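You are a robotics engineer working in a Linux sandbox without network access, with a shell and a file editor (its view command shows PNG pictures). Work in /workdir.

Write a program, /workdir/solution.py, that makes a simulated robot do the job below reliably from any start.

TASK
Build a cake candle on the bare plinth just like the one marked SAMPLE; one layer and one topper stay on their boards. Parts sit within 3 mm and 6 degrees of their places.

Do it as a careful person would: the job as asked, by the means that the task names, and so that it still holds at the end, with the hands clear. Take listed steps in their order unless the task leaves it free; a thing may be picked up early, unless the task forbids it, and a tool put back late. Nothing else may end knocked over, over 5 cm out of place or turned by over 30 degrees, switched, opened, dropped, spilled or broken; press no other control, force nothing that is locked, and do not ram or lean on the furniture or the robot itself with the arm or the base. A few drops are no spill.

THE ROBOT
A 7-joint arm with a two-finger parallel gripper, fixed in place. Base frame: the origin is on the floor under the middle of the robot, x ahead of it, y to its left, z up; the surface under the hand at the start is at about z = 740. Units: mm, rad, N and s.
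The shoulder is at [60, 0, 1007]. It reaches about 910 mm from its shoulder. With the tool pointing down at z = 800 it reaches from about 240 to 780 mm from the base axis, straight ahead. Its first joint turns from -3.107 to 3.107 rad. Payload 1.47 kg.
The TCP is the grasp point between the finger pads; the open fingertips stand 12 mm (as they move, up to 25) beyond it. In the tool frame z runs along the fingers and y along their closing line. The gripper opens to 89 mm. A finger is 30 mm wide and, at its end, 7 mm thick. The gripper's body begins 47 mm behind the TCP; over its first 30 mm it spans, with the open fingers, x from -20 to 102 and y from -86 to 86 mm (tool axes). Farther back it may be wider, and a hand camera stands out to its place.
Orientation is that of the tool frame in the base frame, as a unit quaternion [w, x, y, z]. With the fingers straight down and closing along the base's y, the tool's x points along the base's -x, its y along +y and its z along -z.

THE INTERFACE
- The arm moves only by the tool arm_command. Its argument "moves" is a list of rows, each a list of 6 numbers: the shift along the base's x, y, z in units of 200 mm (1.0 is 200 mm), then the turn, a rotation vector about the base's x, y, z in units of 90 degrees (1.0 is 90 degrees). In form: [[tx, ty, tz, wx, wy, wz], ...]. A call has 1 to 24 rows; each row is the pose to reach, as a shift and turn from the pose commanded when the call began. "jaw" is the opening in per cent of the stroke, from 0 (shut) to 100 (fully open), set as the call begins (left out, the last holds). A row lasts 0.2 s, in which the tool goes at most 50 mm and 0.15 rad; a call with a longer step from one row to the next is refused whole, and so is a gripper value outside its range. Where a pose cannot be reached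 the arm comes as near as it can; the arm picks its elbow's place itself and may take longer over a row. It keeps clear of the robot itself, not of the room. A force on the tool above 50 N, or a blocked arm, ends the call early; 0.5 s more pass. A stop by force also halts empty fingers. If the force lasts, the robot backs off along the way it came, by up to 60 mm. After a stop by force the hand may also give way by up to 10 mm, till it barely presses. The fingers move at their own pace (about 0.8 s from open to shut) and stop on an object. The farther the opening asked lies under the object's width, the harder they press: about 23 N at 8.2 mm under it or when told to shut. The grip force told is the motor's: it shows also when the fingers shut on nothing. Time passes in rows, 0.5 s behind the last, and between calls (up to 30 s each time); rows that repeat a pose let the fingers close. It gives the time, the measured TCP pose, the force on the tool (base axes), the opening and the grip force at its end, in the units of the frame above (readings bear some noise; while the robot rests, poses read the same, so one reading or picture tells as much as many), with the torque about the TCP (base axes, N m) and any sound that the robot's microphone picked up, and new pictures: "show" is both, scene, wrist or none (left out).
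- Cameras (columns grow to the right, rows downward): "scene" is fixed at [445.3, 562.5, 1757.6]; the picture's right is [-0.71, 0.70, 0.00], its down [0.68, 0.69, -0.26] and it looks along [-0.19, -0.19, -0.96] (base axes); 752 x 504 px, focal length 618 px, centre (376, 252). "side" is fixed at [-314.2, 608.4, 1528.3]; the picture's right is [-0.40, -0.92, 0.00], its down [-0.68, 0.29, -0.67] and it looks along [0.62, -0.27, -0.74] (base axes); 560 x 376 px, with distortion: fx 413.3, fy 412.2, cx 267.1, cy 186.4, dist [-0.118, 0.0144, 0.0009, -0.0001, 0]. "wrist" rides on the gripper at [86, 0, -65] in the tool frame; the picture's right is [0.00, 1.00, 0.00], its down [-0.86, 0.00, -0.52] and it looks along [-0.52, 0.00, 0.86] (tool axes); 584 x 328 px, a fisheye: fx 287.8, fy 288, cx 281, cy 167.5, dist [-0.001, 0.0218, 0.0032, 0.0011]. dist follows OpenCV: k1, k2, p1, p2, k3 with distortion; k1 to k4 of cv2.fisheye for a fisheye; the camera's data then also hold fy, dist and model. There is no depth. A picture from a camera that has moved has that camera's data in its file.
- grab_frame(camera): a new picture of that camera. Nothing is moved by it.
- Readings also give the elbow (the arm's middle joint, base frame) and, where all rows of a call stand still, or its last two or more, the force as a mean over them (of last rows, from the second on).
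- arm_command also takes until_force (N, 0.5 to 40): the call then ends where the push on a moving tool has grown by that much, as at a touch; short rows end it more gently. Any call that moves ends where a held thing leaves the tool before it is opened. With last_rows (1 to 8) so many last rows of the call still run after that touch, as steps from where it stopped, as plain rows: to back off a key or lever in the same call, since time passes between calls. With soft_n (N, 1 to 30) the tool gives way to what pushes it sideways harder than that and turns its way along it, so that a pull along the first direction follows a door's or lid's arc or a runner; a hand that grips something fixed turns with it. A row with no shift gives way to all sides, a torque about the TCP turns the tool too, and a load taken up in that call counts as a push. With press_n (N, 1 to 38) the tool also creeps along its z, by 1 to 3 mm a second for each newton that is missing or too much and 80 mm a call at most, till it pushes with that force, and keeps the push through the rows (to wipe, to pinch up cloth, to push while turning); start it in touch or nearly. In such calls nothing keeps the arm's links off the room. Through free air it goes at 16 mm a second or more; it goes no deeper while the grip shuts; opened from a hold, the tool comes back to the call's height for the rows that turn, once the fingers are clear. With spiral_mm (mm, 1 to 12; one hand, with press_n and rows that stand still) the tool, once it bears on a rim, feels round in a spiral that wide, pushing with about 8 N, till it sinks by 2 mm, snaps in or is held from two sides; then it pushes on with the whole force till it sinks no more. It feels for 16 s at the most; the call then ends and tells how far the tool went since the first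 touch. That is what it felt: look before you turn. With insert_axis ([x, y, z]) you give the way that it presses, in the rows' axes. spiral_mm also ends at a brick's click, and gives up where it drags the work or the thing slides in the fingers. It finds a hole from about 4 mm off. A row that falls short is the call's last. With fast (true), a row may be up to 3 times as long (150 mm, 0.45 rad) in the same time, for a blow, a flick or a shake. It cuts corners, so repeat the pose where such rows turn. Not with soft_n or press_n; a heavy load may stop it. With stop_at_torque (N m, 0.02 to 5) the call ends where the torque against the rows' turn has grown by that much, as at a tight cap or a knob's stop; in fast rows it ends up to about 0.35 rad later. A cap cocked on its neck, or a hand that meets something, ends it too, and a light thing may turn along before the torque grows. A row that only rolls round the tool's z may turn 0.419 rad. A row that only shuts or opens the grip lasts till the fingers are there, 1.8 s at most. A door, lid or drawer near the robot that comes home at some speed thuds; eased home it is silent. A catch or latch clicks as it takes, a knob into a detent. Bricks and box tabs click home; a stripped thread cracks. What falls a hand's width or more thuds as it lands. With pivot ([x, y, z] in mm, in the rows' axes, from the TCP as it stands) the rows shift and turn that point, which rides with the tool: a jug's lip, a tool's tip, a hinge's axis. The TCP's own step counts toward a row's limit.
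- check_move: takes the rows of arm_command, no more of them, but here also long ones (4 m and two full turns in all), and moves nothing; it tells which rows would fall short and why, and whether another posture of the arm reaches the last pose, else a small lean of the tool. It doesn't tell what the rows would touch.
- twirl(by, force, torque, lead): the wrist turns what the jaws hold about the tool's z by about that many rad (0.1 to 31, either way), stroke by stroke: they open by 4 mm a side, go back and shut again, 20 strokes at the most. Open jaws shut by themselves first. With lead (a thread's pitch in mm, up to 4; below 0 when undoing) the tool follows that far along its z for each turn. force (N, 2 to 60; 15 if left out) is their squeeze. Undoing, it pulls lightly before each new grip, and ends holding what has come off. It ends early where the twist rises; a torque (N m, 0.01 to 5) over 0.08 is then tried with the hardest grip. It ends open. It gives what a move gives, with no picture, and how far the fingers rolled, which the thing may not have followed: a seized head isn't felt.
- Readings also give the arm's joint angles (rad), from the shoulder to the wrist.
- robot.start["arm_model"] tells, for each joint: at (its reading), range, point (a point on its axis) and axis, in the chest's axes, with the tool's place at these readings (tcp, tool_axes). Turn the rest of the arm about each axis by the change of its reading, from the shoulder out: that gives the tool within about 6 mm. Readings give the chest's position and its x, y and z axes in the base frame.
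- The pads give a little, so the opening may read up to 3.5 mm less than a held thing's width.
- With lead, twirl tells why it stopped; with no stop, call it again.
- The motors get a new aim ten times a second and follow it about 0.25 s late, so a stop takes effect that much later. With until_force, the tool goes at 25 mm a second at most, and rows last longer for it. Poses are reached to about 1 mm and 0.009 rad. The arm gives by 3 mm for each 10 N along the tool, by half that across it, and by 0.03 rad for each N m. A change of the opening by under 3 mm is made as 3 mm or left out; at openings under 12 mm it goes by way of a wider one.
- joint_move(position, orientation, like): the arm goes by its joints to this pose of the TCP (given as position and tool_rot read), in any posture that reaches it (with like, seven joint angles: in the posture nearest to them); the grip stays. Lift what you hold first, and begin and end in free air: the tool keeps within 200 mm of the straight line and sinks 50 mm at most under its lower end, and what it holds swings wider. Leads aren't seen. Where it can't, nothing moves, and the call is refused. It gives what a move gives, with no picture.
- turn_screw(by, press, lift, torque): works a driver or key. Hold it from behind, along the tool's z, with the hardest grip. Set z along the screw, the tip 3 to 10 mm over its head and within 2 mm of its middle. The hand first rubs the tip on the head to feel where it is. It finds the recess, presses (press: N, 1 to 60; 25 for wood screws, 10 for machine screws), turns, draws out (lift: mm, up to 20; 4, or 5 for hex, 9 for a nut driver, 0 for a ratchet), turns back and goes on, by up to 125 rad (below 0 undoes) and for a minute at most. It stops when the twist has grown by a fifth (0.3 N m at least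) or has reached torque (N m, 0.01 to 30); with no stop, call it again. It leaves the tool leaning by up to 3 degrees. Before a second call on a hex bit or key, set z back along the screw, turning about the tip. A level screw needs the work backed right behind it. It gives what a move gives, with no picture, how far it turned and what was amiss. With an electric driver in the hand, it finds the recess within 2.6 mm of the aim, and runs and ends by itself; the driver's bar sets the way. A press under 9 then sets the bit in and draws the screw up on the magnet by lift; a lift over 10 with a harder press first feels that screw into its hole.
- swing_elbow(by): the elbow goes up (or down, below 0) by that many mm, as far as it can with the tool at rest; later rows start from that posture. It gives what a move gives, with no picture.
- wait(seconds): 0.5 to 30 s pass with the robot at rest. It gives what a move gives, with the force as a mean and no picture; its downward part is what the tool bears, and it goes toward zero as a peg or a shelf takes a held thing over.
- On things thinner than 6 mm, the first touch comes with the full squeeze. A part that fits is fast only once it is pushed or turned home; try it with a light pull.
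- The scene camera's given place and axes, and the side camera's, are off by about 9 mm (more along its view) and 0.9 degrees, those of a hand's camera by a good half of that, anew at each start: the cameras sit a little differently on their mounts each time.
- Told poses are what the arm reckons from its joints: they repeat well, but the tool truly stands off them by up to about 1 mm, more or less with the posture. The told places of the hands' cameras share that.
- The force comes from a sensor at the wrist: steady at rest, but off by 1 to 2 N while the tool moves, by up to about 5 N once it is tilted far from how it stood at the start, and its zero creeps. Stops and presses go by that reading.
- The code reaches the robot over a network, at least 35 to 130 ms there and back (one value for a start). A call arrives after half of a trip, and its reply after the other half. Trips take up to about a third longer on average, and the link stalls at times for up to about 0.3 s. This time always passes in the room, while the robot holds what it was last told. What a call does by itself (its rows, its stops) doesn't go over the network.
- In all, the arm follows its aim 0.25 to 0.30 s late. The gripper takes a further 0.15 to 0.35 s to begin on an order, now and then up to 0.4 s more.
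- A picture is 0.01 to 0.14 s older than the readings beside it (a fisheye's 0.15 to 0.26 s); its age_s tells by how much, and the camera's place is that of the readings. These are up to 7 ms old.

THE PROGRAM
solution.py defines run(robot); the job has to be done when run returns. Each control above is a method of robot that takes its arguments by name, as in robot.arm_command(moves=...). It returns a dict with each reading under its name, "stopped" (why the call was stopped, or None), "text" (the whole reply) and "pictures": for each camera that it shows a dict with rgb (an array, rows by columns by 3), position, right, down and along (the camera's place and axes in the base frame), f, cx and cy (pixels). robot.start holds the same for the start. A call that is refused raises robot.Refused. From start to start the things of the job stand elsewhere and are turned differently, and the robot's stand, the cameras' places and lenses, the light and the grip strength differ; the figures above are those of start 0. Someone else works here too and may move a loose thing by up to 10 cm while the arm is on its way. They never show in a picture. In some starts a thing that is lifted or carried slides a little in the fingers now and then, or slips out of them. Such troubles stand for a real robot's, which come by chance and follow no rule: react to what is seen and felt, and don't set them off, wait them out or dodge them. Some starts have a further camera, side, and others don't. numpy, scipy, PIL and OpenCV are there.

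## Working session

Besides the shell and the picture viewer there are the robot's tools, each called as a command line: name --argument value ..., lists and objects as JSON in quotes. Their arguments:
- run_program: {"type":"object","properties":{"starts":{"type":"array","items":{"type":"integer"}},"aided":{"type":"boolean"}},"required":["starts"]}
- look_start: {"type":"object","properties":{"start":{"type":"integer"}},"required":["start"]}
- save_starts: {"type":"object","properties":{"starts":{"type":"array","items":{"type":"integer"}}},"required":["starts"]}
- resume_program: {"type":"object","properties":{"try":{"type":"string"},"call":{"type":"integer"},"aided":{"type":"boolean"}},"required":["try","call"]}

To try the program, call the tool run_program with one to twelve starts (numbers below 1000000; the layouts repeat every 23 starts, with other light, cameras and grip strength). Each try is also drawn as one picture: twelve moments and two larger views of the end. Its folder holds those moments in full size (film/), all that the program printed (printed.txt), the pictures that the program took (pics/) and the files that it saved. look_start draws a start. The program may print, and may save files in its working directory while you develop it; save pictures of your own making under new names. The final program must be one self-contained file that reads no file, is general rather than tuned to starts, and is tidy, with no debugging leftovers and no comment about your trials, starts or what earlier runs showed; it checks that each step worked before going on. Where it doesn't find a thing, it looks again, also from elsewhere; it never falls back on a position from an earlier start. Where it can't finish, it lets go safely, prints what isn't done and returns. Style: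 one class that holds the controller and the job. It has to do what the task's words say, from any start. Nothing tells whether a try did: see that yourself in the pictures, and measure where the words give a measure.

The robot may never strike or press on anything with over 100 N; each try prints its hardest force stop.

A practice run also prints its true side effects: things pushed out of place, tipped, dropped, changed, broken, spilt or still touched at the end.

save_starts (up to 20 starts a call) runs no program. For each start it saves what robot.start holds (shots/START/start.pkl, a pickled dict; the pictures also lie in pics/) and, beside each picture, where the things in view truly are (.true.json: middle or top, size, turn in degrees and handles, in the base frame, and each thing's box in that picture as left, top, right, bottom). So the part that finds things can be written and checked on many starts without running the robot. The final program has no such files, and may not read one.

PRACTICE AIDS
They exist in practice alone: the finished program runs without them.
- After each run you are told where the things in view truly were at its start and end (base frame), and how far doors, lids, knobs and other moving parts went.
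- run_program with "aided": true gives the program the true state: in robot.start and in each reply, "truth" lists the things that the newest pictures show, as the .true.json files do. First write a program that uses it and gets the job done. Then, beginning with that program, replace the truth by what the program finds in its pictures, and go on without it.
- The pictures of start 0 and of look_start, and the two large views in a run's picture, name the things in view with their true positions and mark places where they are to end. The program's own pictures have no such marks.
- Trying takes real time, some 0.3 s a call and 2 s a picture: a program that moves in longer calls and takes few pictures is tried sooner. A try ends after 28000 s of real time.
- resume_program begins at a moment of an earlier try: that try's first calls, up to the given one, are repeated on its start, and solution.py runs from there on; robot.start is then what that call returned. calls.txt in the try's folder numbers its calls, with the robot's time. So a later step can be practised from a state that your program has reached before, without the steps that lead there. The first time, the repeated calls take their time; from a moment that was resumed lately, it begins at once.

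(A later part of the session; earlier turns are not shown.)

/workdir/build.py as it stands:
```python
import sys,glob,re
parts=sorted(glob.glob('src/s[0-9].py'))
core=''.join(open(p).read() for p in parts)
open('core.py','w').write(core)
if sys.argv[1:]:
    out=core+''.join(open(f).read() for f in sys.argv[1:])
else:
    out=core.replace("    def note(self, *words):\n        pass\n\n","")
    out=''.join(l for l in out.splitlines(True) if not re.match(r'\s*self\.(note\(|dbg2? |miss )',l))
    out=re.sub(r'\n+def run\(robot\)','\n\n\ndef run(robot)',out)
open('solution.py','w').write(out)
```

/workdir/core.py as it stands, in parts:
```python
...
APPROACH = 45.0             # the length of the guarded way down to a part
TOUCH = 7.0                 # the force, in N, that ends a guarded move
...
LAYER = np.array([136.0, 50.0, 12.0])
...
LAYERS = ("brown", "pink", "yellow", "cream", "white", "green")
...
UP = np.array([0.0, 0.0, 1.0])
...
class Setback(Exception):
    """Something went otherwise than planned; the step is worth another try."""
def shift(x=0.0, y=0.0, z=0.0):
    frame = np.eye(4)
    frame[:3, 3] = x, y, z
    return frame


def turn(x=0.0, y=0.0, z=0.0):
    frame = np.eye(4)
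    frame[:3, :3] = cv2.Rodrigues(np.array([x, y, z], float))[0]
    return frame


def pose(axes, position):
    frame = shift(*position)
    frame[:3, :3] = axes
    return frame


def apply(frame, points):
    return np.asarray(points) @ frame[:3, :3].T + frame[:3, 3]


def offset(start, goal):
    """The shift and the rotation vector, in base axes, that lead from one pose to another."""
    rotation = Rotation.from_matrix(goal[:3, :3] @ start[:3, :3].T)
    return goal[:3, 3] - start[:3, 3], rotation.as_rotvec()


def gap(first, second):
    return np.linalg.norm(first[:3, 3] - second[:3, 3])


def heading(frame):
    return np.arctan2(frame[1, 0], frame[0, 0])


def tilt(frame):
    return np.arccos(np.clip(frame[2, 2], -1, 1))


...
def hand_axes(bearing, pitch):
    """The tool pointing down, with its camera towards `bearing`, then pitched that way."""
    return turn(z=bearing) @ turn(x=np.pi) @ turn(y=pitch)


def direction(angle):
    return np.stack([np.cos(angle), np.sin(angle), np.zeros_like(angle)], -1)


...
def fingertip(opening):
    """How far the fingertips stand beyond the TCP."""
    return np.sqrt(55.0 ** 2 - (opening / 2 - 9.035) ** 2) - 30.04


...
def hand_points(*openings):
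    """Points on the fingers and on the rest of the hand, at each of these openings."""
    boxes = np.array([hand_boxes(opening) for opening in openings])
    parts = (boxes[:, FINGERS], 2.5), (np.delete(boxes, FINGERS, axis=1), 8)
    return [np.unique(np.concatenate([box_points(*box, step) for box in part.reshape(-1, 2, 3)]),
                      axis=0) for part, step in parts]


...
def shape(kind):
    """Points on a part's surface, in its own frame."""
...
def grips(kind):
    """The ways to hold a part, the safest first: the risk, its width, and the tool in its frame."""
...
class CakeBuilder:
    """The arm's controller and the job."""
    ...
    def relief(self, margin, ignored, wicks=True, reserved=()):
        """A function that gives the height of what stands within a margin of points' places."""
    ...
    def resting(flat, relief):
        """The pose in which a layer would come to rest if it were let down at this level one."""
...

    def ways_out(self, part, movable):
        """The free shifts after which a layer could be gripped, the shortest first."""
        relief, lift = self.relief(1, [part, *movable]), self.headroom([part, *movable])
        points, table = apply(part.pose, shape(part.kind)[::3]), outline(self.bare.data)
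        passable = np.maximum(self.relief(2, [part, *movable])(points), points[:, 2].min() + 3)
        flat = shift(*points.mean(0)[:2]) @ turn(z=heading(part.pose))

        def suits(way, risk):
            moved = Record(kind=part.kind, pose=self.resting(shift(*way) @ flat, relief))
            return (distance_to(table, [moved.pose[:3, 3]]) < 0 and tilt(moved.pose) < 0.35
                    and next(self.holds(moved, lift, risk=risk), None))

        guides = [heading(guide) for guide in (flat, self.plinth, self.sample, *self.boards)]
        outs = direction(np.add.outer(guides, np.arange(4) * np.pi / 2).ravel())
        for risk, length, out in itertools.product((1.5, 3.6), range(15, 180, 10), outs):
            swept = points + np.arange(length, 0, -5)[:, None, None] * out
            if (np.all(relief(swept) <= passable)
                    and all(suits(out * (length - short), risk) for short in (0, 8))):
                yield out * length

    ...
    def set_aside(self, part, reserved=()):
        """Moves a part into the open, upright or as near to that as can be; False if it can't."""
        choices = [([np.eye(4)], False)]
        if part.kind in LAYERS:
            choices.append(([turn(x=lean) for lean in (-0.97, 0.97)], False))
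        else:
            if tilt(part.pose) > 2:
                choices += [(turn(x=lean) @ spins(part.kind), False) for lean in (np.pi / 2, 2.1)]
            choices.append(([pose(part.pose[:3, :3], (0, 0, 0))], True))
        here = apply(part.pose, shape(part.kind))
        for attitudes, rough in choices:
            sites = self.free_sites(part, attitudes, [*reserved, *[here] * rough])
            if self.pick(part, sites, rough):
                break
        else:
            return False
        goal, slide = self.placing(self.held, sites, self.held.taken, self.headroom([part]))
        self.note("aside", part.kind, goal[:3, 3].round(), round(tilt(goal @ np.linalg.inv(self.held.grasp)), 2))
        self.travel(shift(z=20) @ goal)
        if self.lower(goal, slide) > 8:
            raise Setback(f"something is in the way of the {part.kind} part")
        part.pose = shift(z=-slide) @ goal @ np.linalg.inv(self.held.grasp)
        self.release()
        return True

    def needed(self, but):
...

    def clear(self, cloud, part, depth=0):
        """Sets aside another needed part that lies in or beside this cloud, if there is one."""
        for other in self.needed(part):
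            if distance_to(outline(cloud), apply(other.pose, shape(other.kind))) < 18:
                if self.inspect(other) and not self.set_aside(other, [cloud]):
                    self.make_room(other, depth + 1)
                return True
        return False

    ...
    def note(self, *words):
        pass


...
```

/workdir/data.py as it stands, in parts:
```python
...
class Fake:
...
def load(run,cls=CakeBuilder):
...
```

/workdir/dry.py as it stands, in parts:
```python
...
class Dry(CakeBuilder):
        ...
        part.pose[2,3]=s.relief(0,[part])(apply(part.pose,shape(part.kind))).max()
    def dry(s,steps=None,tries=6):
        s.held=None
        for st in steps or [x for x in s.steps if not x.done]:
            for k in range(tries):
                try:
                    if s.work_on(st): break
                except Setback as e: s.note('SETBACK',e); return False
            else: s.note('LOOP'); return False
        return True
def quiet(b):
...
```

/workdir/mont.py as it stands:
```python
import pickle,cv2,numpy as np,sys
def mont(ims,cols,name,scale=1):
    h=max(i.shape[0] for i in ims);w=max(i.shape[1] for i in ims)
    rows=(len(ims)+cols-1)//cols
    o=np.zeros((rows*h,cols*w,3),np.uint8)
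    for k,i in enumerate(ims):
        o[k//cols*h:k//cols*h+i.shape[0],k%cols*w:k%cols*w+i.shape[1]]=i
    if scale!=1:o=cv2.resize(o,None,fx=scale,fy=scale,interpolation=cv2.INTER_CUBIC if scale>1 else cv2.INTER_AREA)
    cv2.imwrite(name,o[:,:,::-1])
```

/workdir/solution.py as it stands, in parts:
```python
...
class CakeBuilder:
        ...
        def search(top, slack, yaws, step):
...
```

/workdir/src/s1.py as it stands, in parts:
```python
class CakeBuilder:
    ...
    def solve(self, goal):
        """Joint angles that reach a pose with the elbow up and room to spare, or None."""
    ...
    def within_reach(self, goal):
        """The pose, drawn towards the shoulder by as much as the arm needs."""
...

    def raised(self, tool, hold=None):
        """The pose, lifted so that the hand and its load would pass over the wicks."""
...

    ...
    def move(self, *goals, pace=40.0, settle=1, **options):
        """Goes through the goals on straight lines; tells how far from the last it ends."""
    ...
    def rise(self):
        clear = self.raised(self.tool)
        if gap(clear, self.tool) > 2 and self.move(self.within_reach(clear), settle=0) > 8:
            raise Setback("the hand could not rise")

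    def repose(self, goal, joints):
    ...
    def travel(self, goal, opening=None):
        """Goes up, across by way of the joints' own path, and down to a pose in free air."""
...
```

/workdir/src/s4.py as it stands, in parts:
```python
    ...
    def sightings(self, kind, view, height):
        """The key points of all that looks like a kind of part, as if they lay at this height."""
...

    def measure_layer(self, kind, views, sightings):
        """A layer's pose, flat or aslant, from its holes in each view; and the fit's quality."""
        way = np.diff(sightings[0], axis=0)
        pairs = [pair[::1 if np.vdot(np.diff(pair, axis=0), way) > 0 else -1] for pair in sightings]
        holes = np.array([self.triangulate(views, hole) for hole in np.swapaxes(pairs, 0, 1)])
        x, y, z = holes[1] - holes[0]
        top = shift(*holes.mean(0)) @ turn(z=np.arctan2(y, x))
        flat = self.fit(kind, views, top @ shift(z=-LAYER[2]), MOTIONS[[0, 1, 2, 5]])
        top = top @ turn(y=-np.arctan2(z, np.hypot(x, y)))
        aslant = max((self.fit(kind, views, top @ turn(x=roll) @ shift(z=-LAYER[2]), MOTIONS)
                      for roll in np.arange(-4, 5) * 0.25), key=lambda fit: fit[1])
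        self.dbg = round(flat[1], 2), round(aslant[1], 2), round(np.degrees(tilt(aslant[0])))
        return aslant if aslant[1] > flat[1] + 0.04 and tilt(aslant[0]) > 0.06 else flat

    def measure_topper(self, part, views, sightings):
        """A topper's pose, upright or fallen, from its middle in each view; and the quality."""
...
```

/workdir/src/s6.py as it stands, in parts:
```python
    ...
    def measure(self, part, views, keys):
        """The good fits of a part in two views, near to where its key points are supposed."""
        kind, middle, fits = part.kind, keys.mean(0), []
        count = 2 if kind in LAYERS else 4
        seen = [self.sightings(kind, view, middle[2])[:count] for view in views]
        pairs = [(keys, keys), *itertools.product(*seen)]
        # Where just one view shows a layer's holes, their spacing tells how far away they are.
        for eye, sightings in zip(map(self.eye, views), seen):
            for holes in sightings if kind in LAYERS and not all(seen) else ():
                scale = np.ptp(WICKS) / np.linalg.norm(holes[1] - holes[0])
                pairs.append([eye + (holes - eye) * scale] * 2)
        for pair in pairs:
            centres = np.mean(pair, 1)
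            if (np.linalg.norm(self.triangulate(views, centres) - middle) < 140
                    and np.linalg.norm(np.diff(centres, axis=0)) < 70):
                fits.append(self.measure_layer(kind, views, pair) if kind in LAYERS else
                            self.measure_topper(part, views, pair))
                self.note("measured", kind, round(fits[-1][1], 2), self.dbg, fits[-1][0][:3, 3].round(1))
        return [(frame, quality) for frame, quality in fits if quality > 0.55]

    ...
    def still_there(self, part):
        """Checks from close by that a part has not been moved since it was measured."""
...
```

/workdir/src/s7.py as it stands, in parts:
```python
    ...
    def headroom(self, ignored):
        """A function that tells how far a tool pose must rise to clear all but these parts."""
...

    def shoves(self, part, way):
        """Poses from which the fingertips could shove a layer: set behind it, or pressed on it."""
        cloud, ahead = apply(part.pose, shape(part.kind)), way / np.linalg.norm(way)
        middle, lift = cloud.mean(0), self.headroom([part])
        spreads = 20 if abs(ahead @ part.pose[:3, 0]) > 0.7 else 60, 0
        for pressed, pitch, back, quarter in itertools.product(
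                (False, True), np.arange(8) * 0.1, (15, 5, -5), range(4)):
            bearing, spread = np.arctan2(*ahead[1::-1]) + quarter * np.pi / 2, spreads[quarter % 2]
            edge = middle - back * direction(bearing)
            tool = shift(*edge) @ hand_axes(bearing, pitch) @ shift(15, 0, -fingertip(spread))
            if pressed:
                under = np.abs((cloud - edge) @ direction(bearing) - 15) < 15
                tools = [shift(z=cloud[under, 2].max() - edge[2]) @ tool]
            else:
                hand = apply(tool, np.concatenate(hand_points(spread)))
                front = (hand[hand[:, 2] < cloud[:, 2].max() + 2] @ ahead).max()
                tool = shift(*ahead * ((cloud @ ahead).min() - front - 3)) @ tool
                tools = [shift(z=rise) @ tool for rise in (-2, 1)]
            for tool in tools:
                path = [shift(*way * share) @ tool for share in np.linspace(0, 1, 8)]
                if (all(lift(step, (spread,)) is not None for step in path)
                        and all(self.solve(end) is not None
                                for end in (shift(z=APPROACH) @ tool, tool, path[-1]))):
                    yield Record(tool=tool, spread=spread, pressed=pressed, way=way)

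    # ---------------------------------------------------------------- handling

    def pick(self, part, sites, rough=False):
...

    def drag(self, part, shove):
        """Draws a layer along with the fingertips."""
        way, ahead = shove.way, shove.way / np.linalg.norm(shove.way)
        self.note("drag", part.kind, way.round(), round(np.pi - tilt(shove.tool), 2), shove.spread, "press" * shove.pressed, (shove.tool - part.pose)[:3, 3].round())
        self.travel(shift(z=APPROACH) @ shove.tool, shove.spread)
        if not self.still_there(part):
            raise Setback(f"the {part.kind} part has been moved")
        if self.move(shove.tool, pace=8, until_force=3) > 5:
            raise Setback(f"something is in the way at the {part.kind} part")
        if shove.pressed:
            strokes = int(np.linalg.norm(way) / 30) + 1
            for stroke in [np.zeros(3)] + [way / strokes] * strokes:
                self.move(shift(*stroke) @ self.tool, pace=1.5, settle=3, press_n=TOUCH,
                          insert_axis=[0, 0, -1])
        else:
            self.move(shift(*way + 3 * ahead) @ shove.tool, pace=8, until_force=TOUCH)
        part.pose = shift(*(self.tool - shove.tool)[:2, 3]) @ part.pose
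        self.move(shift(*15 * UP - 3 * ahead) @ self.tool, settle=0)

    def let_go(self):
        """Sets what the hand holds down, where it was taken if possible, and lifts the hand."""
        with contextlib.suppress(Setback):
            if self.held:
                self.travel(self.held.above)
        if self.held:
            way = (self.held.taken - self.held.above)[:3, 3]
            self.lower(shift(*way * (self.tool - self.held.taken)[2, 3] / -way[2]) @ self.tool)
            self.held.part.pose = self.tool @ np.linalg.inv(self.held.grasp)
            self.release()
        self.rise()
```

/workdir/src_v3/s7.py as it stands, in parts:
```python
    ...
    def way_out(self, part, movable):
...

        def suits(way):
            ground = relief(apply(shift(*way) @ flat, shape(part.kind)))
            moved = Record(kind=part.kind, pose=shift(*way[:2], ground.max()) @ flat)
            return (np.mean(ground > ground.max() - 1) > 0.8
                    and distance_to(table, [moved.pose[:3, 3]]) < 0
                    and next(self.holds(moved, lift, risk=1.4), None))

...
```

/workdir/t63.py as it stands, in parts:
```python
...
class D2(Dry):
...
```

```bash
cd /workdir && cp -r src src_v4 && python3 - <<'E'
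import re
def sub(f,a,b):
    s=open(f).read(); assert s.count(a)==1,(f,a,s.count(a)); open(f,'w').write(s.replace(a,b))
sub('src/s4.py','''    def measure_layer(self, kind, views, sightings):
        """A layer's pose, flat or aslant, from its holes in each view; and the fit's quality."""
        way = np.diff(sightings[0], axis=0)
''','''    def measure_layer(self, part, views, sightings):
        """A layer's pose, flat or aslant, from its holes in each view; and the fit's quality."""
        kind, way = part.kind, np.diff(sightings[0], axis=0)
''')
sub('src/s4.py','''        return aslant if aslant[1] > flat[1] + 0.04 and tilt(aslant[0]) > 0.06 else flat
''','''        # A layer that would rest on even ground needs far better evidence to count as aslant.
        ground = self.relief(0, [part], wicks=False)(apply(flat[0], shape(kind) * 0.85))
        credit = 0.15 if np.abs(ground - flat[0][2, 3]).max() < 4.5 else 0.04
        return aslant if aslant[1] > flat[1] + credit and tilt(aslant[0]) > 0.06 else flat
''')
sub('src/s6.py','''                fits.append(self.measure_layer(kind, views, pair) if kind in LAYERS else
                            self.measure_topper(part, views, pair))
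''','''                measure = self.measure_layer if kind in LAYERS else self.measure_topper
                fits.append(measure(part, views, pair))
''')
s=open('src/s7.py').read()
a=s.index('    def shoves('); z=s.index('    # ---------------------------------------------------------------- handling')
s=s[:a]+'''    def shoves(self, part, way):
        """The strokes by which the fingertips could shove a layer: from behind, or pressed on it."""
        cloud, ahead = apply(part.pose, shape(part.kind)), way / np.linalg.norm(way)
        middle, lift = cloud.mean(0), self.headroom([part])
        spreads = 20 if abs(ahead @ part.pose[:3, 0]) > 0.7 else 60, 0
        for back, pitch, quarter in itertools.product((0, 15, 5, -5), np.arange(8) * 0.1, range(4)):
            bearing, spread = np.arctan2(*ahead[1::-1]) + quarter * np.pi / 2, spreads[quarter % 2]
            corner = shift(*middle - back * direction(bearing)) @ hand_axes(bearing, pitch)
            reach = shift(15, 0, -fingertip(spread))
            if back:
                under = np.abs((cloud - corner[:3, 3]) @ direction(bearing) - 15) < 15
                starts = [(shift(z=cloud[under, 2].max() - middle[2]) @ corner, 0)]
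            else:
                hand = apply(corner @ reach, np.concatenate(hand_points(spread)))
                front = (hand[hand[:, 2] < cloud[:, 2].max() + 2] @ ahead).max()
                corner = shift(*ahead * ((cloud @ ahead).min() - front - 3)) @ corner
                # Far out the hand has to lean, and may have to straighten up as it comes in.
                starts = [(shift(z=rise) @ corner, ease) for rise in (-2, 1) for ease in (0, 0.2)]
            for start, ease in starts:
                path = [shift(*way * share) @ start @ turn(y=-ease * share) @ reach
                        for share in np.linspace(0, 1, 8)]
                ends = shift(z=APPROACH) @ path[0], path[0], path[-1]
                if (all(lift(tool, (spread,)) is not None for tool in path)
                        and all(self.solve(tool) is not None for tool in ends)):
                    yield Record(start=path[0], end=path[-1], spread=spread, pressed=bool(back))

'''+s[z:]
a=s.index('    def drag('); z=s.index('    def let_go(')
s=s[:a]+'''    def drag(self, part, shove):
        """Draws a layer along with the fingertips."""
        way, _ = offset(shove.start, shove.end)
        ahead = way / np.linalg.norm(way)
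        self.note("drag", part.kind, way.round(), round(np.pi - tilt(shove.start), 2), round(np.pi - tilt(shove.end), 2), shove.spread, "press" * shove.pressed)
        self.travel(shift(z=APPROACH) @ shove.start, shove.spread)
        if not self.still_there(part):
            raise Setback(f"the {part.kind} part has been moved")
        if self.move(shove.start, pace=8, until_force=3) > 5:
            raise Setback(f"something is in the way at the {part.kind} part")
        if shove.pressed:
            strokes = int(np.linalg.norm(way) / 30) + 1
            for stroke in [np.zeros(3)] + [way / strokes] * strokes:
                self.move(shift(*stroke) @ self.tool, pace=1.5, settle=3, press_n=TOUCH,
                          insert_axis=[0, 0, -1])
        else:
            self.move(shift(*3 * ahead * (1, 1, 0)) @ shove.end, pace=8, until_force=TOUCH)
        part.pose = shift(*(self.tool - shove.start)[:2, 3]) @ part.pose
        self.move(shift(*15 * UP - 3 * ahead) @ self.tool, settle=0)

'''+s[z:]
open('src/s7.py','w').write(s)
sub('src/s1.py','''        clear = self.raised(self.tool)
        if gap(clear, self.tool) > 2 and self.move(self.within_reach(clear), settle=0) > 8:
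            raise Setback("the hand could not rise")
''','''        """Lifts the hand clear of everything; fingers that are still shutting may halt it once."""
        for _ in range(2):
            clear = self.raised(self.tool)
            if gap(clear, self.tool) < 2 or self.move(self.within_reach(clear), settle=0) < 8:
                return
        raise Setback("the hand could not rise")
''')
E
python3 build.py; cat t63.py | head -60; sed -n 1,50p t30.py
```

```text
# layers dropped beside the plinth, resting on whatever is there
from t30 import *
def rest(relief,flat,k=1.0):
    S=grid(np.linspace(-66,66,23),np.linspace(-24,24,13)).reshape(-1,2)
    h=relief(apply(flat,np.c_[S*(1,k),0*S[:,0]]))
    z,a,c=optimize.linprog([1,0,0],-np.c_[np.ones(len(S)),S*(1,k)],-h,bounds=(None,None)).x
    return shift(z=z)@flat@turn(x=np.arctan(c),y=-np.arctan(a))
def rest2(relief,xy,yaw):
    flat=shift(*xy)@turn(z=yaw); T=rest(relief,flat); return rest(relief,flat,np.cos(min(tilt(T),0.7)))
class D2(Dry):
    def drag(s,part,shove):
        way=shove.way; c0=apply(part.pose,shape(part.kind)).mean(0); r=CakeBuilder.drag(s,part,shove)
        c=apply(part.pose,shape(part.kind)).mean(0)
        if r is not False: part.pose=rest2(s.relief(0,[part]),(c0+way)[:2],heading(part.pose))
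        return r
def setup(seed):
    rng=np.random.default_rng(seed); run=RUNS[seed%len(RUNS)]; start,mems,bare=B[run]
    f=Fake(); f.start=start; b=D2(f); n=int(rng.integers(0,5))
    for k,v in pickle.loads(mems[n]).items(): setattr(b,k,v)
    for q in b.parts: q.dropped=False
    b.bare=bare; quiet(b); st=b.steps[n]; p=[q for q in b.parts if q.kind==st.kind][0]; R=b.relief(0,[p]); b.setbacks=1
    for _ in range(1000):
        if rng.random()<0.7: x,y,a=rng.normal()*8,rng.choice([-1,1])*rng.uniform(40,90),rng.normal()*0.08
        else: x,y,a=rng.uniform(-150,150),rng.uniform(-130,130),rng.normal()*0.4
        T=rest2(R,apply(b.plinth,[x,y,0])[:2],heading(b.plinth)+a)
        if tilt(T)<0.75 and T[2,3]<b.table+35: p.pose=T; break
    return b,p,st
def case4(seed):
    b,p,st=setup(seed); where=apply(np.linalg.inv(b.plinth),p.pose[:3,3]).round(); tl=round(np.degrees(tilt(p.pose))); t0=time.time()
    try: ok=b.dry([st],8)
    except Exception as e: ok=False; b.notes.append(repr(e))
    return seed,ok,p.kind,where,tl,round(time.time()-t0),b.notes
if __name__=='__main__':
    a,z=map(int,sys.argv[1:3])
    with mp.Pool(2) as pool: R=pool.map(case4,range(a,z),1)
    print(sum(r[1] for r in R),len(R),'time',np.percentile([r[5] for r in R],[50,90,100]),'actions',np.bincount([sum(n.startswith(('pick','drag')) for n in r[6]) for r in R]),'drags',sum(any(n.startswith('drag') for n in r[6]) for r in R))
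    print('tilts',np.histogram([r[4] for r in R],[0,3,12,22,32,50])[0],'failed',[r[0] for r in R if not r[1]])
    for r in [r for r in R if not r[1]][:int(sys.argv[3])]: print(*r[:6],' | '.join(r[6])[:110])
# random fallen states of toppers / layers near the cake: does the planner get them home?
from dry import *
import sys, multiprocessing as mp
RUNS=['013_start162','013_start165','013_start169','013_start181','021_start211','021_start218','021_start219','021_start227']
def base(run):
    L=pickle.load(open(f'runs/{run}/log.pkl','rb')); out={}
    for e in L:
        if 'mem' in e:
            m=pickle.loads(e['mem']); n=sum(s.done for s in m['steps'])
            if m['steps'] and m['held'] is None and len([p for p in m['parts']])==12-n: out.setdefault(n,e['mem'])
    bare=L[0].get('bare') or pickle.loads(out[0]).get('bare')
    return L[0]['reply'],out,bare
B={r:base(r) for r in RUNS}
def case(seed):
    rng=np.random.default_rng(seed); run=RUNS[seed%len(RUNS)]; start,mems,bare=B[run]
    f=Fake(); f.start=start; b=Dry(f); n=int(rng.integers(LO,HI))
    for k,v in pickle.loads(mems[n]).items(): setattr(b,k,v)
    for q in b.parts: q.dropped=False
    b.bare=bare; quiet(b); st=b.steps[n]; p=[q for q in b.parts if q.kind==st.kind][0]; P=shape(p.kind)
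    ground=b.relief(0,[p])
    for _ in range(1000):
        if p.kind in LAYERS: att=turn(z=rng.normal()*0.4)
        else:
            t=rng.choice([0 if p.kind=='swirl' else RESTING_TILTS[p.kind][0],*RESTING_TILTS[p.kind]])
            att=turn(z=rng.uniform(0,6.28)*(t>0))@turn(x=np.radians(t))
        T=b.plinth@shift(rng.uniform(-130,130),rng.uniform(-100,100))@att; C=apply(T,P); g=ground(C)
        if np.mean(g>g.max()-1)<(0.999 if g.max()<b.table+5 else 0.8) or g.max()>b.table+77: continue
        T[2,3]+=g.max()-C[:,2].min(); p.pose=T; break
    where=apply(np.linalg.inv(b.plinth),T[:3,3]).round(); t0=time.time()
    try: ok=b.dry([st])
    except Exception as e: ok=False; b.notes.append(repr(e))
    return seed,ok,run[-3:],p.kind,where,round(np.degrees(tilt(T))),round(np.degrees(np.arctan2(*(np.linalg.inv(b.plinth)@T)[1::-1,2 if p.kind not in LAYERS else 0]))),round(time.time()-t0),b.notes
if __name__=='__main__':
    LO,HI,a,z=map(int,sys.argv[1:5])
    with mp.Pool(NP:=__import__('os').cpu_count()) as pool: R=pool.map(case,range(a,z),1)
    print(NP,sum(r[1] for r in R),len(R),'time',np.percentile([r[7] for r in R],[50,90,100]),'actions',np.bincount([sum(n.startswith(('pick','drag')) for n in r[8]) for r in R]))
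    for r in R:
        if not r[1]: print(*r[:8],' | '.join(r[8])[:130])
```

```bash
cd /workdir && python3 - <<'E'
s=open('dry.py').read()
a=s.index('    def drag('); z=s.index('    def dry(')
s=s[:a]+'''    def drag(s,part,shove):
        way=(shove.end-shove.start)[:2,3]; c0=apply(part.pose,shape(part.kind)).mean(0); CakeBuilder.drag(s,part,shove)
        part.pose=s.resting(shift(*c0[:2]+way)@turn(z=heading(part.pose)),s.relief(0,[part]))
'''+s[z:]
open('dry.py','w').write(s)
s=open('t63.py').read()
a=s.index('class D2'); z=s.index('def setup')
open('t63.py','w').write(s[:a]+'D2=Dry\n'+s[z:])
E
cat > t70.py <<'E'
# normal layouts, dry
from dry import *
import sys, multiprocessing as mp
runs={}
for p in sorted(glob.glob('runs/02[2-4]_*')+glob.glob('runs/03*')):
    if glob.glob(p+'/log.pkl'): runs[int(p.split('start')[1])%23]=p
def case(lay):
    L=pickle.load(open(runs[lay]+'/log.pkl','rb')); f=Fake(); f.start=L[0]['reply']; b=Dry(f)
    for e in L:
        if 'mem2' in e and pickle.loads(e['mem2'])['steps']: break
    for k,v in pickle.loads(e['mem2']).items(): setattr(b,k,v)
    b.bare=L[0]['bare']; del L; quiet(b); t=time.time(); ok=b.dry(None,8)
    N=[n for n in b.notes if n.startswith(('drag','aside','SET')) or n.startswith('pick') and n.split()[1] in LAYERS and not n.endswith('24.1] 0.0 ')]
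    return lay,runs[lay][-3:],ok,round(time.time()-t),' | '.join(N).replace('  ',' ').replace('[ ','[')
if __name__=='__main__':
    with mp.Pool(2) as pool:
        for r in pool.map(case,sorted(runs),1): print(*r)
E
python3 t70.py
```

```text
0 414 True 1 
1 300 True 2 pick white [-5.8 0. 27.7] 0.3 
2 301 True 1 
3 302 True 1 
4 303 True 2 pick brown [-0.  2.3 28.5] 0.12 | pick white [-2.7 0. 26.9] 0.15 
5 304 True 1 
6 420 True 1 
7 421 True 1 
8 422 True 1 
9 423 True 1 
10 424 True 4 drag brown [-84. 45.  0.] 0.7 0.7 0 | pick brown [-17.3  0.  23.9] 0.15 
11 425 True 53 aside cream [640. 140. 764.] 0.0 | drag brown [-73. -32. -1.] 0.5 0.3 60 
12 426 True 102 aside pink [420. 300. 764.] 0.0 | pick cream [2.7 0. 26.9] 0.15 | aside cream [299. 442. 767.] 0.0 | drag brown [-67. -60. -1.] 0.6 0.4 60 
13 427 True 1 
14 428 True 24 drag brown [-56. 64.  0.] 0.4 0.4 0 | pick brown [-2.9 2.3 28.2] 0.19 
15 429 True 1 
16 430 True 1 
17 431 True 40 drag brown [-103.  71.  0.] 0.6 0.6 0 | pick brown [0. -1.8 24. ] 0.12 | pick white [50.8 -0. 27.7] 0.3 
18 409 True 1 
19 410 True 1 
20 411 True 5 drag white [-31. -46.  0.] 0.4 0.4 60 
21 412 True 1 
22 413 True 1 
```

```bash
cd /workdir && cat > sub.py <<'E'
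def sub(f,a,b):
    f='src/'+f+'.py'; s=open(f).read(); assert s.count(a)==1,(f,a,s.count(a)); open(f,'w').write(s.replace(a,b))
E
python3 - <<'E'
from sub import sub
sub('s0','def grips(kind):','def grips(kind, aslant):')
sub('s0','''        faces = [(LAYER[1], shift(z=9) @ turn(x=roll)) for roll in (0, -0.12, 0.12)]
''','''        rolls = (0, -0.12, 0.12) if aslant else (0,)
        faces = [(LAYER[1], shift(z=9) @ turn(x=roll)) for roll in rolls]
''')
sub('s7','grips(kind) if','grips(kind, tilt(frame) > 0.1) if')
E
python3 build.py; python3 t70.py | grep -E "pick|drag|False"; for s in 024_start303 024_start309 022_start244 022_start247 022_start250; do grep -h -E "pick (brown|white)|drag" runs/$s/notes.txt | cut -c6-60 | tr '\n' '|'; echo; done
```

```text
1 300 True 2 pick white [-5.8 0. 27.7] 0.3 
4 303 True 5 drag brown [-83. 64.  0.] 0.4 0.4 0 | pick brown [0.  0. 25.6] 0.0 | pick white [-2.7 0. 26.9] 0.15 
10 424 True 4 drag brown [-84. 45.  0.] 0.7 0.7 0 | pick brown [-17.3  0.  23.9] 0.15 
11 425 True 45 aside cream [640. 140. 764.] 0.0 | drag brown [-73. -32. -1.] 0.5 0.3 60 
12 426 True 87 aside pink [420. 300. 764.] 0.0 | pick cream [2.7 0. 26.9] 0.15 | aside cream [299. 442. 767.] 0.0 | drag brown [-67. -60. -1.] 0.6 0.4 60 
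14 428 True 26 drag brown [-76. 87.  0.] 0.4 0.4 0 | pick brown [0.  1.8 24. ] 0.12 
17 431 True 32 drag brown [-103.  71.  0.] 0.6 0.6 0 | pick brown [0. -1.8 24. ] 0.12 | pick white [50.8 -0. 27.7] 0.3 
20 411 True 4 drag white [-31. -46.  0.] 0.4 0.4 60 
drag brown [-34.0, -30.0, 0.0] 0.35 hook [30.0, 26.0, 2|pick brown [0.0, 0.0, 24.1] 0.0 |pick white [-30.0, 0.0, 24.1] 0.0 |
drag brown [-44.0, -84.0, 0.0] 0.55 hook [17.0, 33.0, 2|pick brown [0.0, 0.0, 24.1] 0.0 |pick white [-0.0, -0.0, 24.1] 0.0 |
drag brown [-56.0, -33.0, 0.0] 0.4 hook [33.0, 20.0, 23|pick brown [0.0, 0.0, 24.1] 0.0 |pick white [0.0, 0.0, 24.1] 0.0 |
drag brown [-61.0, -59.0, 0.0] 0.55 hook [27.0, 26.0, 2|pick brown [-0.0, -0.0, 24.1] 0.0 |drag white [-47.0, -45.0, 0.0] 0.45 hook [27.0, 26.0, 2|pick white [-0.0, 0.0, 24.1] 0.0 |
pick brown [0.0, 0.0, 24.1] 0.0 |drag white [-36.0, -54.0, 0.0] 0.5 hook [21.0, 32.0, 23|pick white [0.0, 0.0, 24.1] 0.0 |
```

```bash
cd /workdir && python3 - <<'E'
from sub import sub
sub('s7','''    def ways_out(self, part, movable):
        """The free shifts after which a layer could be gripped, the shortest first."""
''','''    def ways_out(self, part, movable, support, risk):
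        """The free shifts after which a layer would lie so well supported and be so safe to grip."""
''')
sub('s7','''        def suits(way, risk):
            moved = Record(kind=part.kind, pose=self.resting(shift(*way) @ flat, relief))
''','''        def suits(way):
            ground = relief(apply(shift(*way) @ flat, shape(part.kind)))
            if np.mean(ground > ground.max() - 1) < support:
                return False
            moved = Record(kind=part.kind, pose=self.resting(shift(*way) @ flat, relief))
''')
sub('s7','''        for risk, length, out in itertools.product((1.5, 3.6), range(15, 180, 10), outs):
''','''        for length, out in itertools.product(range(15, 180, 10), outs):
''')
sub('s7','suits(out * (length - short), risk)','suits(out * (length - short))')
sub('s7','''        if part.kind in LAYERS:
            shoves = (shove for way in self.ways_out(part, []) for shove in self.shoves(part, way))
            shove = next(shoves, None)
            if shove:
                return self.drag(part, shove)
            cloud = np.r_[cloud, cloud + next(self.ways_out(part, self.needed(part)), 0)]
        if depth > 2 or not self.clear(cloud, part, depth):
            raise Setback(f"the {part.kind} part cannot be gripped")
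''','''        for demands in ((0.85, 1.5), (0, 1.5), (0, 3.6)) if part.kind in LAYERS else ():
            for way in self.ways_out(part, [], *demands):
                for shove in self.shoves(part, way):
                    return self.drag(part, shove)
            way = next(self.ways_out(part, self.needed(part), *demands), None)
            if way is not None and self.clear(np.r_[cloud, cloud + way], part, depth):
                return None
        if not self.clear(cloud, part, depth):
            raise Setback(f"the {part.kind} part cannot be gripped")
''')
sub('s7','''        for other in self.needed(part):
''','''        for other in self.needed(part) if depth < 3 else ():
''')
E
python3 build.py; python3 t70.py | grep -E "pick|drag|False"; python3 t63.py 0 100 20
```

```text
1 300 True 2 pick white [-5.8 0. 27.7] 0.3 
4 303 True 11 aside cream [400. 400. 764.] 0.0 | drag brown [-34. -30.  0.] 0.3 0.3 60 | pick white [-2.7 0. 26.9] 0.15 
10 424 True 9 aside cream [460. 340. 763.] 0.0 | drag brown [-36. -66.  0.] 0.5 0.5 60 | pick cream [-0.  0. 27.1] 0.0 
11 425 True 9 aside cream [640. 140. 764.] 0.0 | drag brown [-73. -32. -1.] 0.5 0.3 60 
12 426 True 17 aside pink [420. 300. 764.] 0.0 | pick cream [2.7 0. 26.9] 0.15 | aside cream [299. 442. 767.] 0.0 | drag brown [-67. -60. -1.] 0.6 0.4 60 
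14 428 True 11 aside cream [620. 40. 764.] 0.0 | drag brown [-56. -33.  0.] 0.4 0.4 60 
17 431 True 10 aside cream [700. 140. 764.] 0.0 | drag brown [-61. -59.  0.] 0.5 0.5 60 | pick white [50.8 -0. 27.7] 0.3 
20 411 True 4 drag white [-31. -46.  0.] 0.4 0.4 60 
90 100 time [ 1.   2.2 13. ] actions [10 49 41] drags 41
tilts [43 12 25 14  6] failed [0, 5, 22, 29, 30, 38, 54, 85, 88, 94]
0 False white [32. 60. -5.] 15 4 SETBACK the white part cannot be gripped
5 False cream [  5. -56.  16.] 34 7 SETBACK the cream part cannot be gripped
22 False cream [-10. -73. -16.] 0 13 SETBACK the cream part cannot be gripped
29 False white [ -1. -53.  -6.] 23 5 SETBACK the white part cannot be gripped
30 False brown [ -8. -70. -16.] 0 10 SETBACK the brown part cannot be gripped
38 False pink [  6. -72. -16.] 0 10 SETBACK the pink part cannot be gripped
54 False pink [ 10. -69. -16.] 0 6 SETBACK the pink part cannot be gripped
85 False cream [ -7. -64. -16.] 0 5 SETBACK the cream part cannot be gripped
88 False yellow [57. 49. -4.] 33 5 SETBACK the yellow part cannot be gripped
94 False brown [  4. -84.  -7.] 21 2 SETBACK the brown part cannot be gripped
```

```bash
cd /workdir && cat > t71.py <<'E'
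import pickle,glob,numpy as np,sys
for p in sorted(sum((glob.glob(f'runs/{r}_*/log.pkl') for r in sys.argv[1:]),[])):
    L=pickle.load(open(p,'rb')); R=[(i,e['reply']) for i,e in enumerate(L) if 'position' in e['reply']]; grip=None; out=[]
    for (i,a),(j,b) in zip(R,R[1:]):
        if b['grasp_force']>10 and a['grasp_force']<10 and b['gripper_width']>8: grip=b
        if grip and b['stopped'] and 'left the tool' in b['stopped']:
            d=np.subtract(b['position'],grip['position']); out.append(f"{j}:w{grip['gripper_width']:.0f} xy{np.hypot(*d[:2]):.0f} z{d[2]:.0f} t{b['time']-grip['time']:.1f}"); grip=None
    if out: print(p[5:17],*out,sep=' | ')
E
python3 t71.py 020 021 022 024 033
```

```text
021_start211 | 170:w50 xy2 z46 t1.5 | 194:w50 xy1 z55 t1.9 | 206:w50 xy10 z103 t2.6 | 307:w22 xy1 z110 t2.6 | 380:w22 xy1 z100 t2.4
022_start230 | 162:w12 xy92 z122 t4.0
022_start234 | 206:w50 xy277 z101 t6.4 | 238:w50 xy1 z54 t1.8
022_start242 | 114:w50 xy1 z44 t1.7 | 197:w50 xy1 z45 t1.5
024_start305 | 94:w50 xy1 z102 t2.5
024_start311 | 137:w50 xy0 z46 t1.5
033_start420 | 223:w22 xy1 z45 t1.2
033_start422 | 117:w50 xy37 z102 t3.8
033_start423 | 52:w50 xy1 z45 t1.4 | 84:w50 xy0 z45 t1.3 | 95:w50 xy1 z45 t1.5 | 107:w50 xy1 z44 t1.4 | 186:w50 xy2 z45 t1.3
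033_start426 | 162:w50 xy395 z23 t51.5 | 342:w22 xy1 z46 t1.2
033_start429 | 132:w50 xy456 z11 t33.2 | 167:w50 xy1 z102 t2.7
033_start430 | 92:w50 xy533 z12 t37.6
033_start431 | 66:w50 xy2 z45 t1.5 | 103:w50 xy0 z45 t1.2 | 116:w50 xy1 z45 t1.5
```

```bash
cd /workdir && cat t45.py | head -50; timeout 550 python3 t45.py 180 0 24 | cut -c1-200
```

```text
# inverted macarons anywhere
from t30 import *
def case2(seed):
    rng=np.random.default_rng(seed); run=RUNS[seed%len(RUNS)]; start,mems,bare=B[run]
    f=Fake(); f.start=start; b=Dry(f)
    for n in (5,6,7):
        for k,v in pickle.loads(mems[n]).items(): setattr(b,k,v)
        if b.steps[n].kind=='macaron': break
    for q in b.parts: q.dropped=False
    b.bare=bare; quiet(b); st=b.steps[n]; p=[q for q in b.parts if q.kind==st.kind][0]; P=shape(p.kind); ground=b.relief(0,[p]); home=p.pose[:3,3]
    for _ in range(1000):
        u=rng.random(); T=shift(*home*u+(1-u)*b.plinth[:3,3]+rng.normal(size=3)*60)@turn(z=rng.uniform(0,6))@turn(x=np.radians(TILT)); C=apply(T,P); g=ground(C)
        if np.ptp(g)>1 or g.max()>b.table+77 or np.hypot(*T[:2,3])<440: continue
        T[2,3]+=g.max()-C[:,2].min(); p.pose=T; break
    t0=time.time()
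    try: ok=b.dry([st])
    except Exception as e: ok=False; b.notes.append(repr(e))
    return seed,ok,run[-3:],apply(np.linalg.inv(b.plinth),T[:3,3]).round(),round(time.time()-t0),b.notes
if __name__=='__main__':
    TILT,a,z=map(int,sys.argv[1:4])
    with mp.Pool(2) as pool: R=pool.map(case2,range(a,z),1)
    print(sum(r[1] for r in R),len(R),'time',np.percentile([r[4] for r in R],[50,90,100]),'actions',np.bincount([sum(n.startswith(('pick','drag')) for n in r[5]) for r in R]))
    for r in R:
        if not r[1] or z-a<5: print(*r[:5],' | '.join(r[5])[:190])
24 24 time [ 4.   5.7 12. ] actions [ 0  0 23  1]
```

```bash
cd /workdir && timeout 280 python3 t30.py 5 10 0 80 | cut -c1-200; timeout 280 python3 t57.py 0 60 | cut -c1-200
```

```text
2 71 80 time [3.  7.1 9. ] actions [ 9 20 24 16  7  4]
2 False 169 swirl [ 82. -82. -16.] 0 0 4 SETBACK the swirl part cannot be gripped
9 False 165 macaron [27. 56.  2.] 180 13 8 SETBACK the macaron part cannot be gripped
10 False 169 swirl [ 85. -70.  -2.] 128 -15 4 SETBACK the swirl part cannot be gripped
32 False 162 swirl [121.  34.  -5.] 90 -100 2 SETBACK the swirl part cannot be gripped
33 False 165 swirl [106. -49.  -5.] 90 115 3 SETBACK the swirl part cannot be gripped
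36 False 211 strawberry [102. -19.  -4.] 101 53 3 SETBACK the strawberry part cannot be gripped
38 False 219 strawberry [ -4. -73.  -4.] 101 68 3 SETBACK the strawberry part cannot be gripped
56 False 162 strawberry [125.  45.  -4.] 101 -84 3 SETBACK the strawberry part cannot be gripped
77 False 218 heart [ 78. -82.   7.] 180 50 3 SETBACK the heart part cannot be gripped
53 60 time [ 2.5  8.  12. ] actions [ 7  6 20 17  7  3]
14 False 219 heart [-9. 55.  7.] 180 4 SETBACK the heart part cannot be gripped
22 False 219 swirl [37. 45. -5.] 90 2 SETBACK the swirl part cannot be gripped
29 False 218 swirl [102. -25.  -5.] 90 2 SETBACK the swirl part cannot be gripped
30 False 219 heart [-11.  62.  -9.] 92 3 SETBACK the heart part cannot be gripped
43 False 181 macaron [ 60. -52.  -5.] 90 3 SETBACK the macaron part cannot be gripped
45 False 218 swirl [61. 44. -5.] 90 3 SETBACK the swirl part cannot be gripped
55 False 227 swirl [ 42. -55.  -5.] 90 3 SETBACK the swirl part cannot be gripped
```

```bash
cd /workdir && python3 build.py && cat build.py && awk 'length>100{print FILENAME":"FNR": "$0}' solution.py; python3 - <<'E'
import re
s=open('/workdir/solution.py').read()
for n in set(re.findall(r'^\s*def (\w+)',s,re.M)+re.findall(r'^([A-Z_]+)\b',s,re.M)):
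    if len(re.findall(r'\b'+n+r'\b',s))<2: print('unused',n)
print([l for l in s.splitlines() if re.search('dbg|note|miss\\b',l)])
E
```

```text
import sys,glob,re
parts=sorted(glob.glob('src/s[0-9].py'))
core=''.join(open(p).read() for p in parts)
open('core.py','w').write(core)
if sys.argv[1:]:
    out=core+''.join(open(f).read() for f in sys.argv[1:])
else:
    out=core.replace("    def note(self, *words):\n        pass\n\n","")
    out=''.join(l for l in out.splitlines(True) if not re.match(r'\s*self\.(note\(|dbg2? |miss )',l))
    out=re.sub(r'\n+def run\(robot\)','\n\n\ndef run(robot)',out)
open('solution.py','w').write(out)
solution.py:433:             if self.move(*way, over, settle=2, **options) < 3 and turn_between(self.tool, over) < 0.03:
solution.py:833:                 error = np.hypot(np.hypot(x, y) - length, np.linalg.norm(middle - (first + last) / 2))
solution.py:891:             score, top = search(top, 3, np.arange(-1, 1.1, 0.25), 0.5) if top is not None else (0, top)
solution.py:927:         middle = self.bearing(scene["position"] + along * (self.table - scene["position"][2]) / along[2])
solution.py:973:                              seats=[shift(along, 0, level * LAYER[2]) @ spin for spin in spins(kind)])
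solution.py:1148:         spots = np.r_[np.concatenate(spots)[:, :2], np.unique((self.bare.data / 20).round() * 20, axis=0)]
solution.py:1159:                 site = shift(*spot, level - apply(attitude, points)[:, 2].min()) @ turn(z=angle) @ attitude
solution.py:1179:         """The free shifts after which a layer would lie so well supported and be so safe to grip."""
solution.py:1202:         """The strokes by which the fingertips could shove a layer: from behind, or pressed on it."""
solution.py:1305:         sides.sort(key=lambda side: gap(side, self.tool) + 150 * (distance_to(sample, [side[:3, 3]]) < 50))
solution.py:1410:                             for along in PEG_HOLES if along not in taken for spin in spins("swirl")])
unused __init__
unused run
['                miss = offsets - slopes @ change', '                weighted = slopes.T * strength ** 2 / (1 + (miss * 2.5 / reach) ** 2)', '        return frame, np.sum(strength / (1 + miss ** 2)) / max(len(known), len(rows) / 2)']
```

View /workdir/runs/033_start422/film.png

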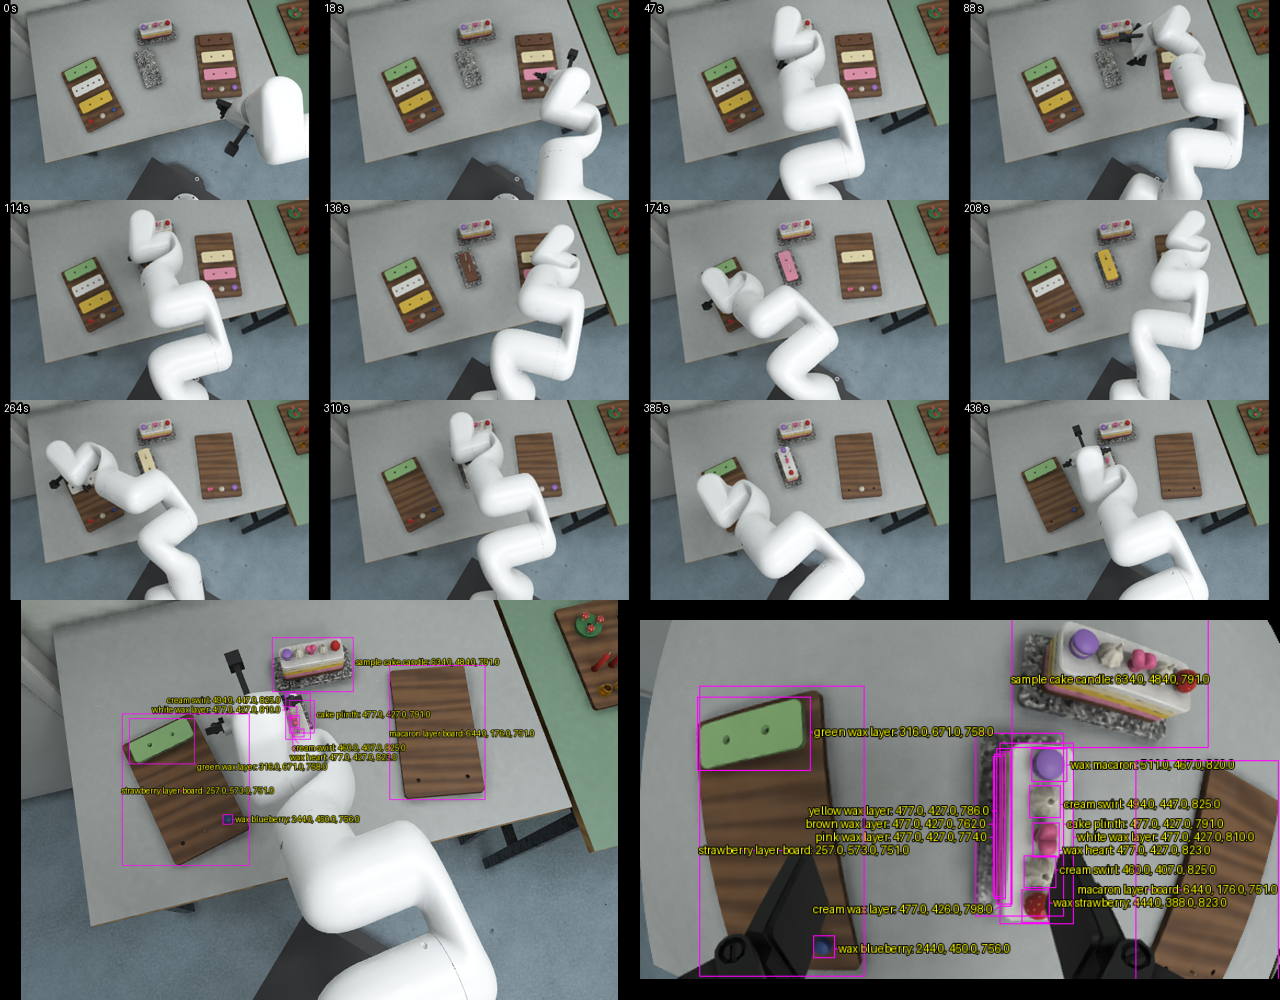

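look_start --start 422

```text
time: 0.0
position: [362.0, 35.1, 1097.9]
tool_rot: [0.001, 0.0, 1.0, -0.001]
contact_force: [0.0, 0.0, 0.0]
moment: [0.0, 0.0, 0.0]
gripper_width: 88.8
grasp_force: 0.0
joint angles: [1.344, -0.929, -0.695, 2.147, -0.552, 1.761, -2.375]
elbow: [45.1, -213.0, 1215.0]
chest position: [0.1, 0.1, 1007.1]
chest axes: [[1.0, 0.0, 0.0], [0.0, 1.0, 0.0], [0.0, 0.0, 1.0]]
pictures: runs/034_start422/pics/000_scene.png, runs/034_start422/pics/000_wrist.png, runs/034_start422/pics/000_side.png
```

View /workdir/runs/034_start422/pics/000_scene.png

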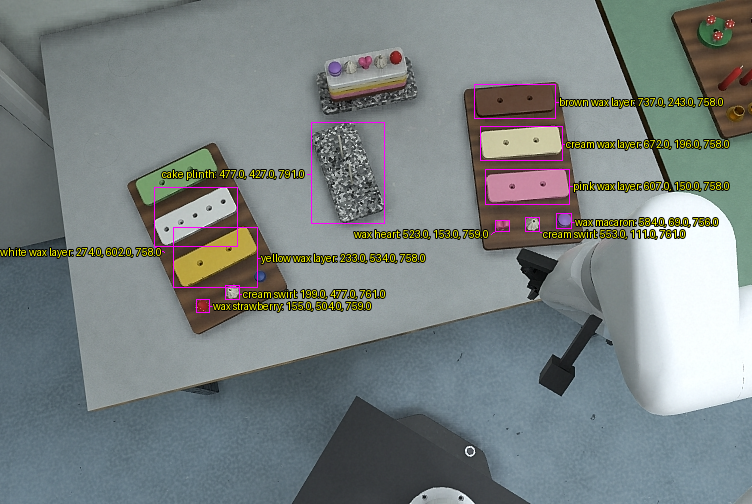

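```bash
cd /workdir && ls runs/034_start422/pics/ runs/033_start422 | head -30; python3 - <<'E'
from data import *
b,V,K=load('033_start422')
C=[v for v in V if v.call<45][-9:]
print([v.call for v in C])
ims=[v.rgb for v in C]
cv2.imwrite('v/pl.png',cv2.cvtColor(np.vstack([np.hstack(ims[i:i+3]) for i in (0,3,6)]),cv2.COLOR_RGB2BGR))
E
```

```text
runs/033_start422:
calls.txt
film
film.png
log.pkl
notes.txt
pics
printed.txt
solution.py

runs/034_start422/pics/:
000_scene.json
000_scene.png
000_side.json
000_side.png
000_wrist.json
000_wrist.png
[28, 30, 32, 34, 36, 38, 40, 42, 44]
```

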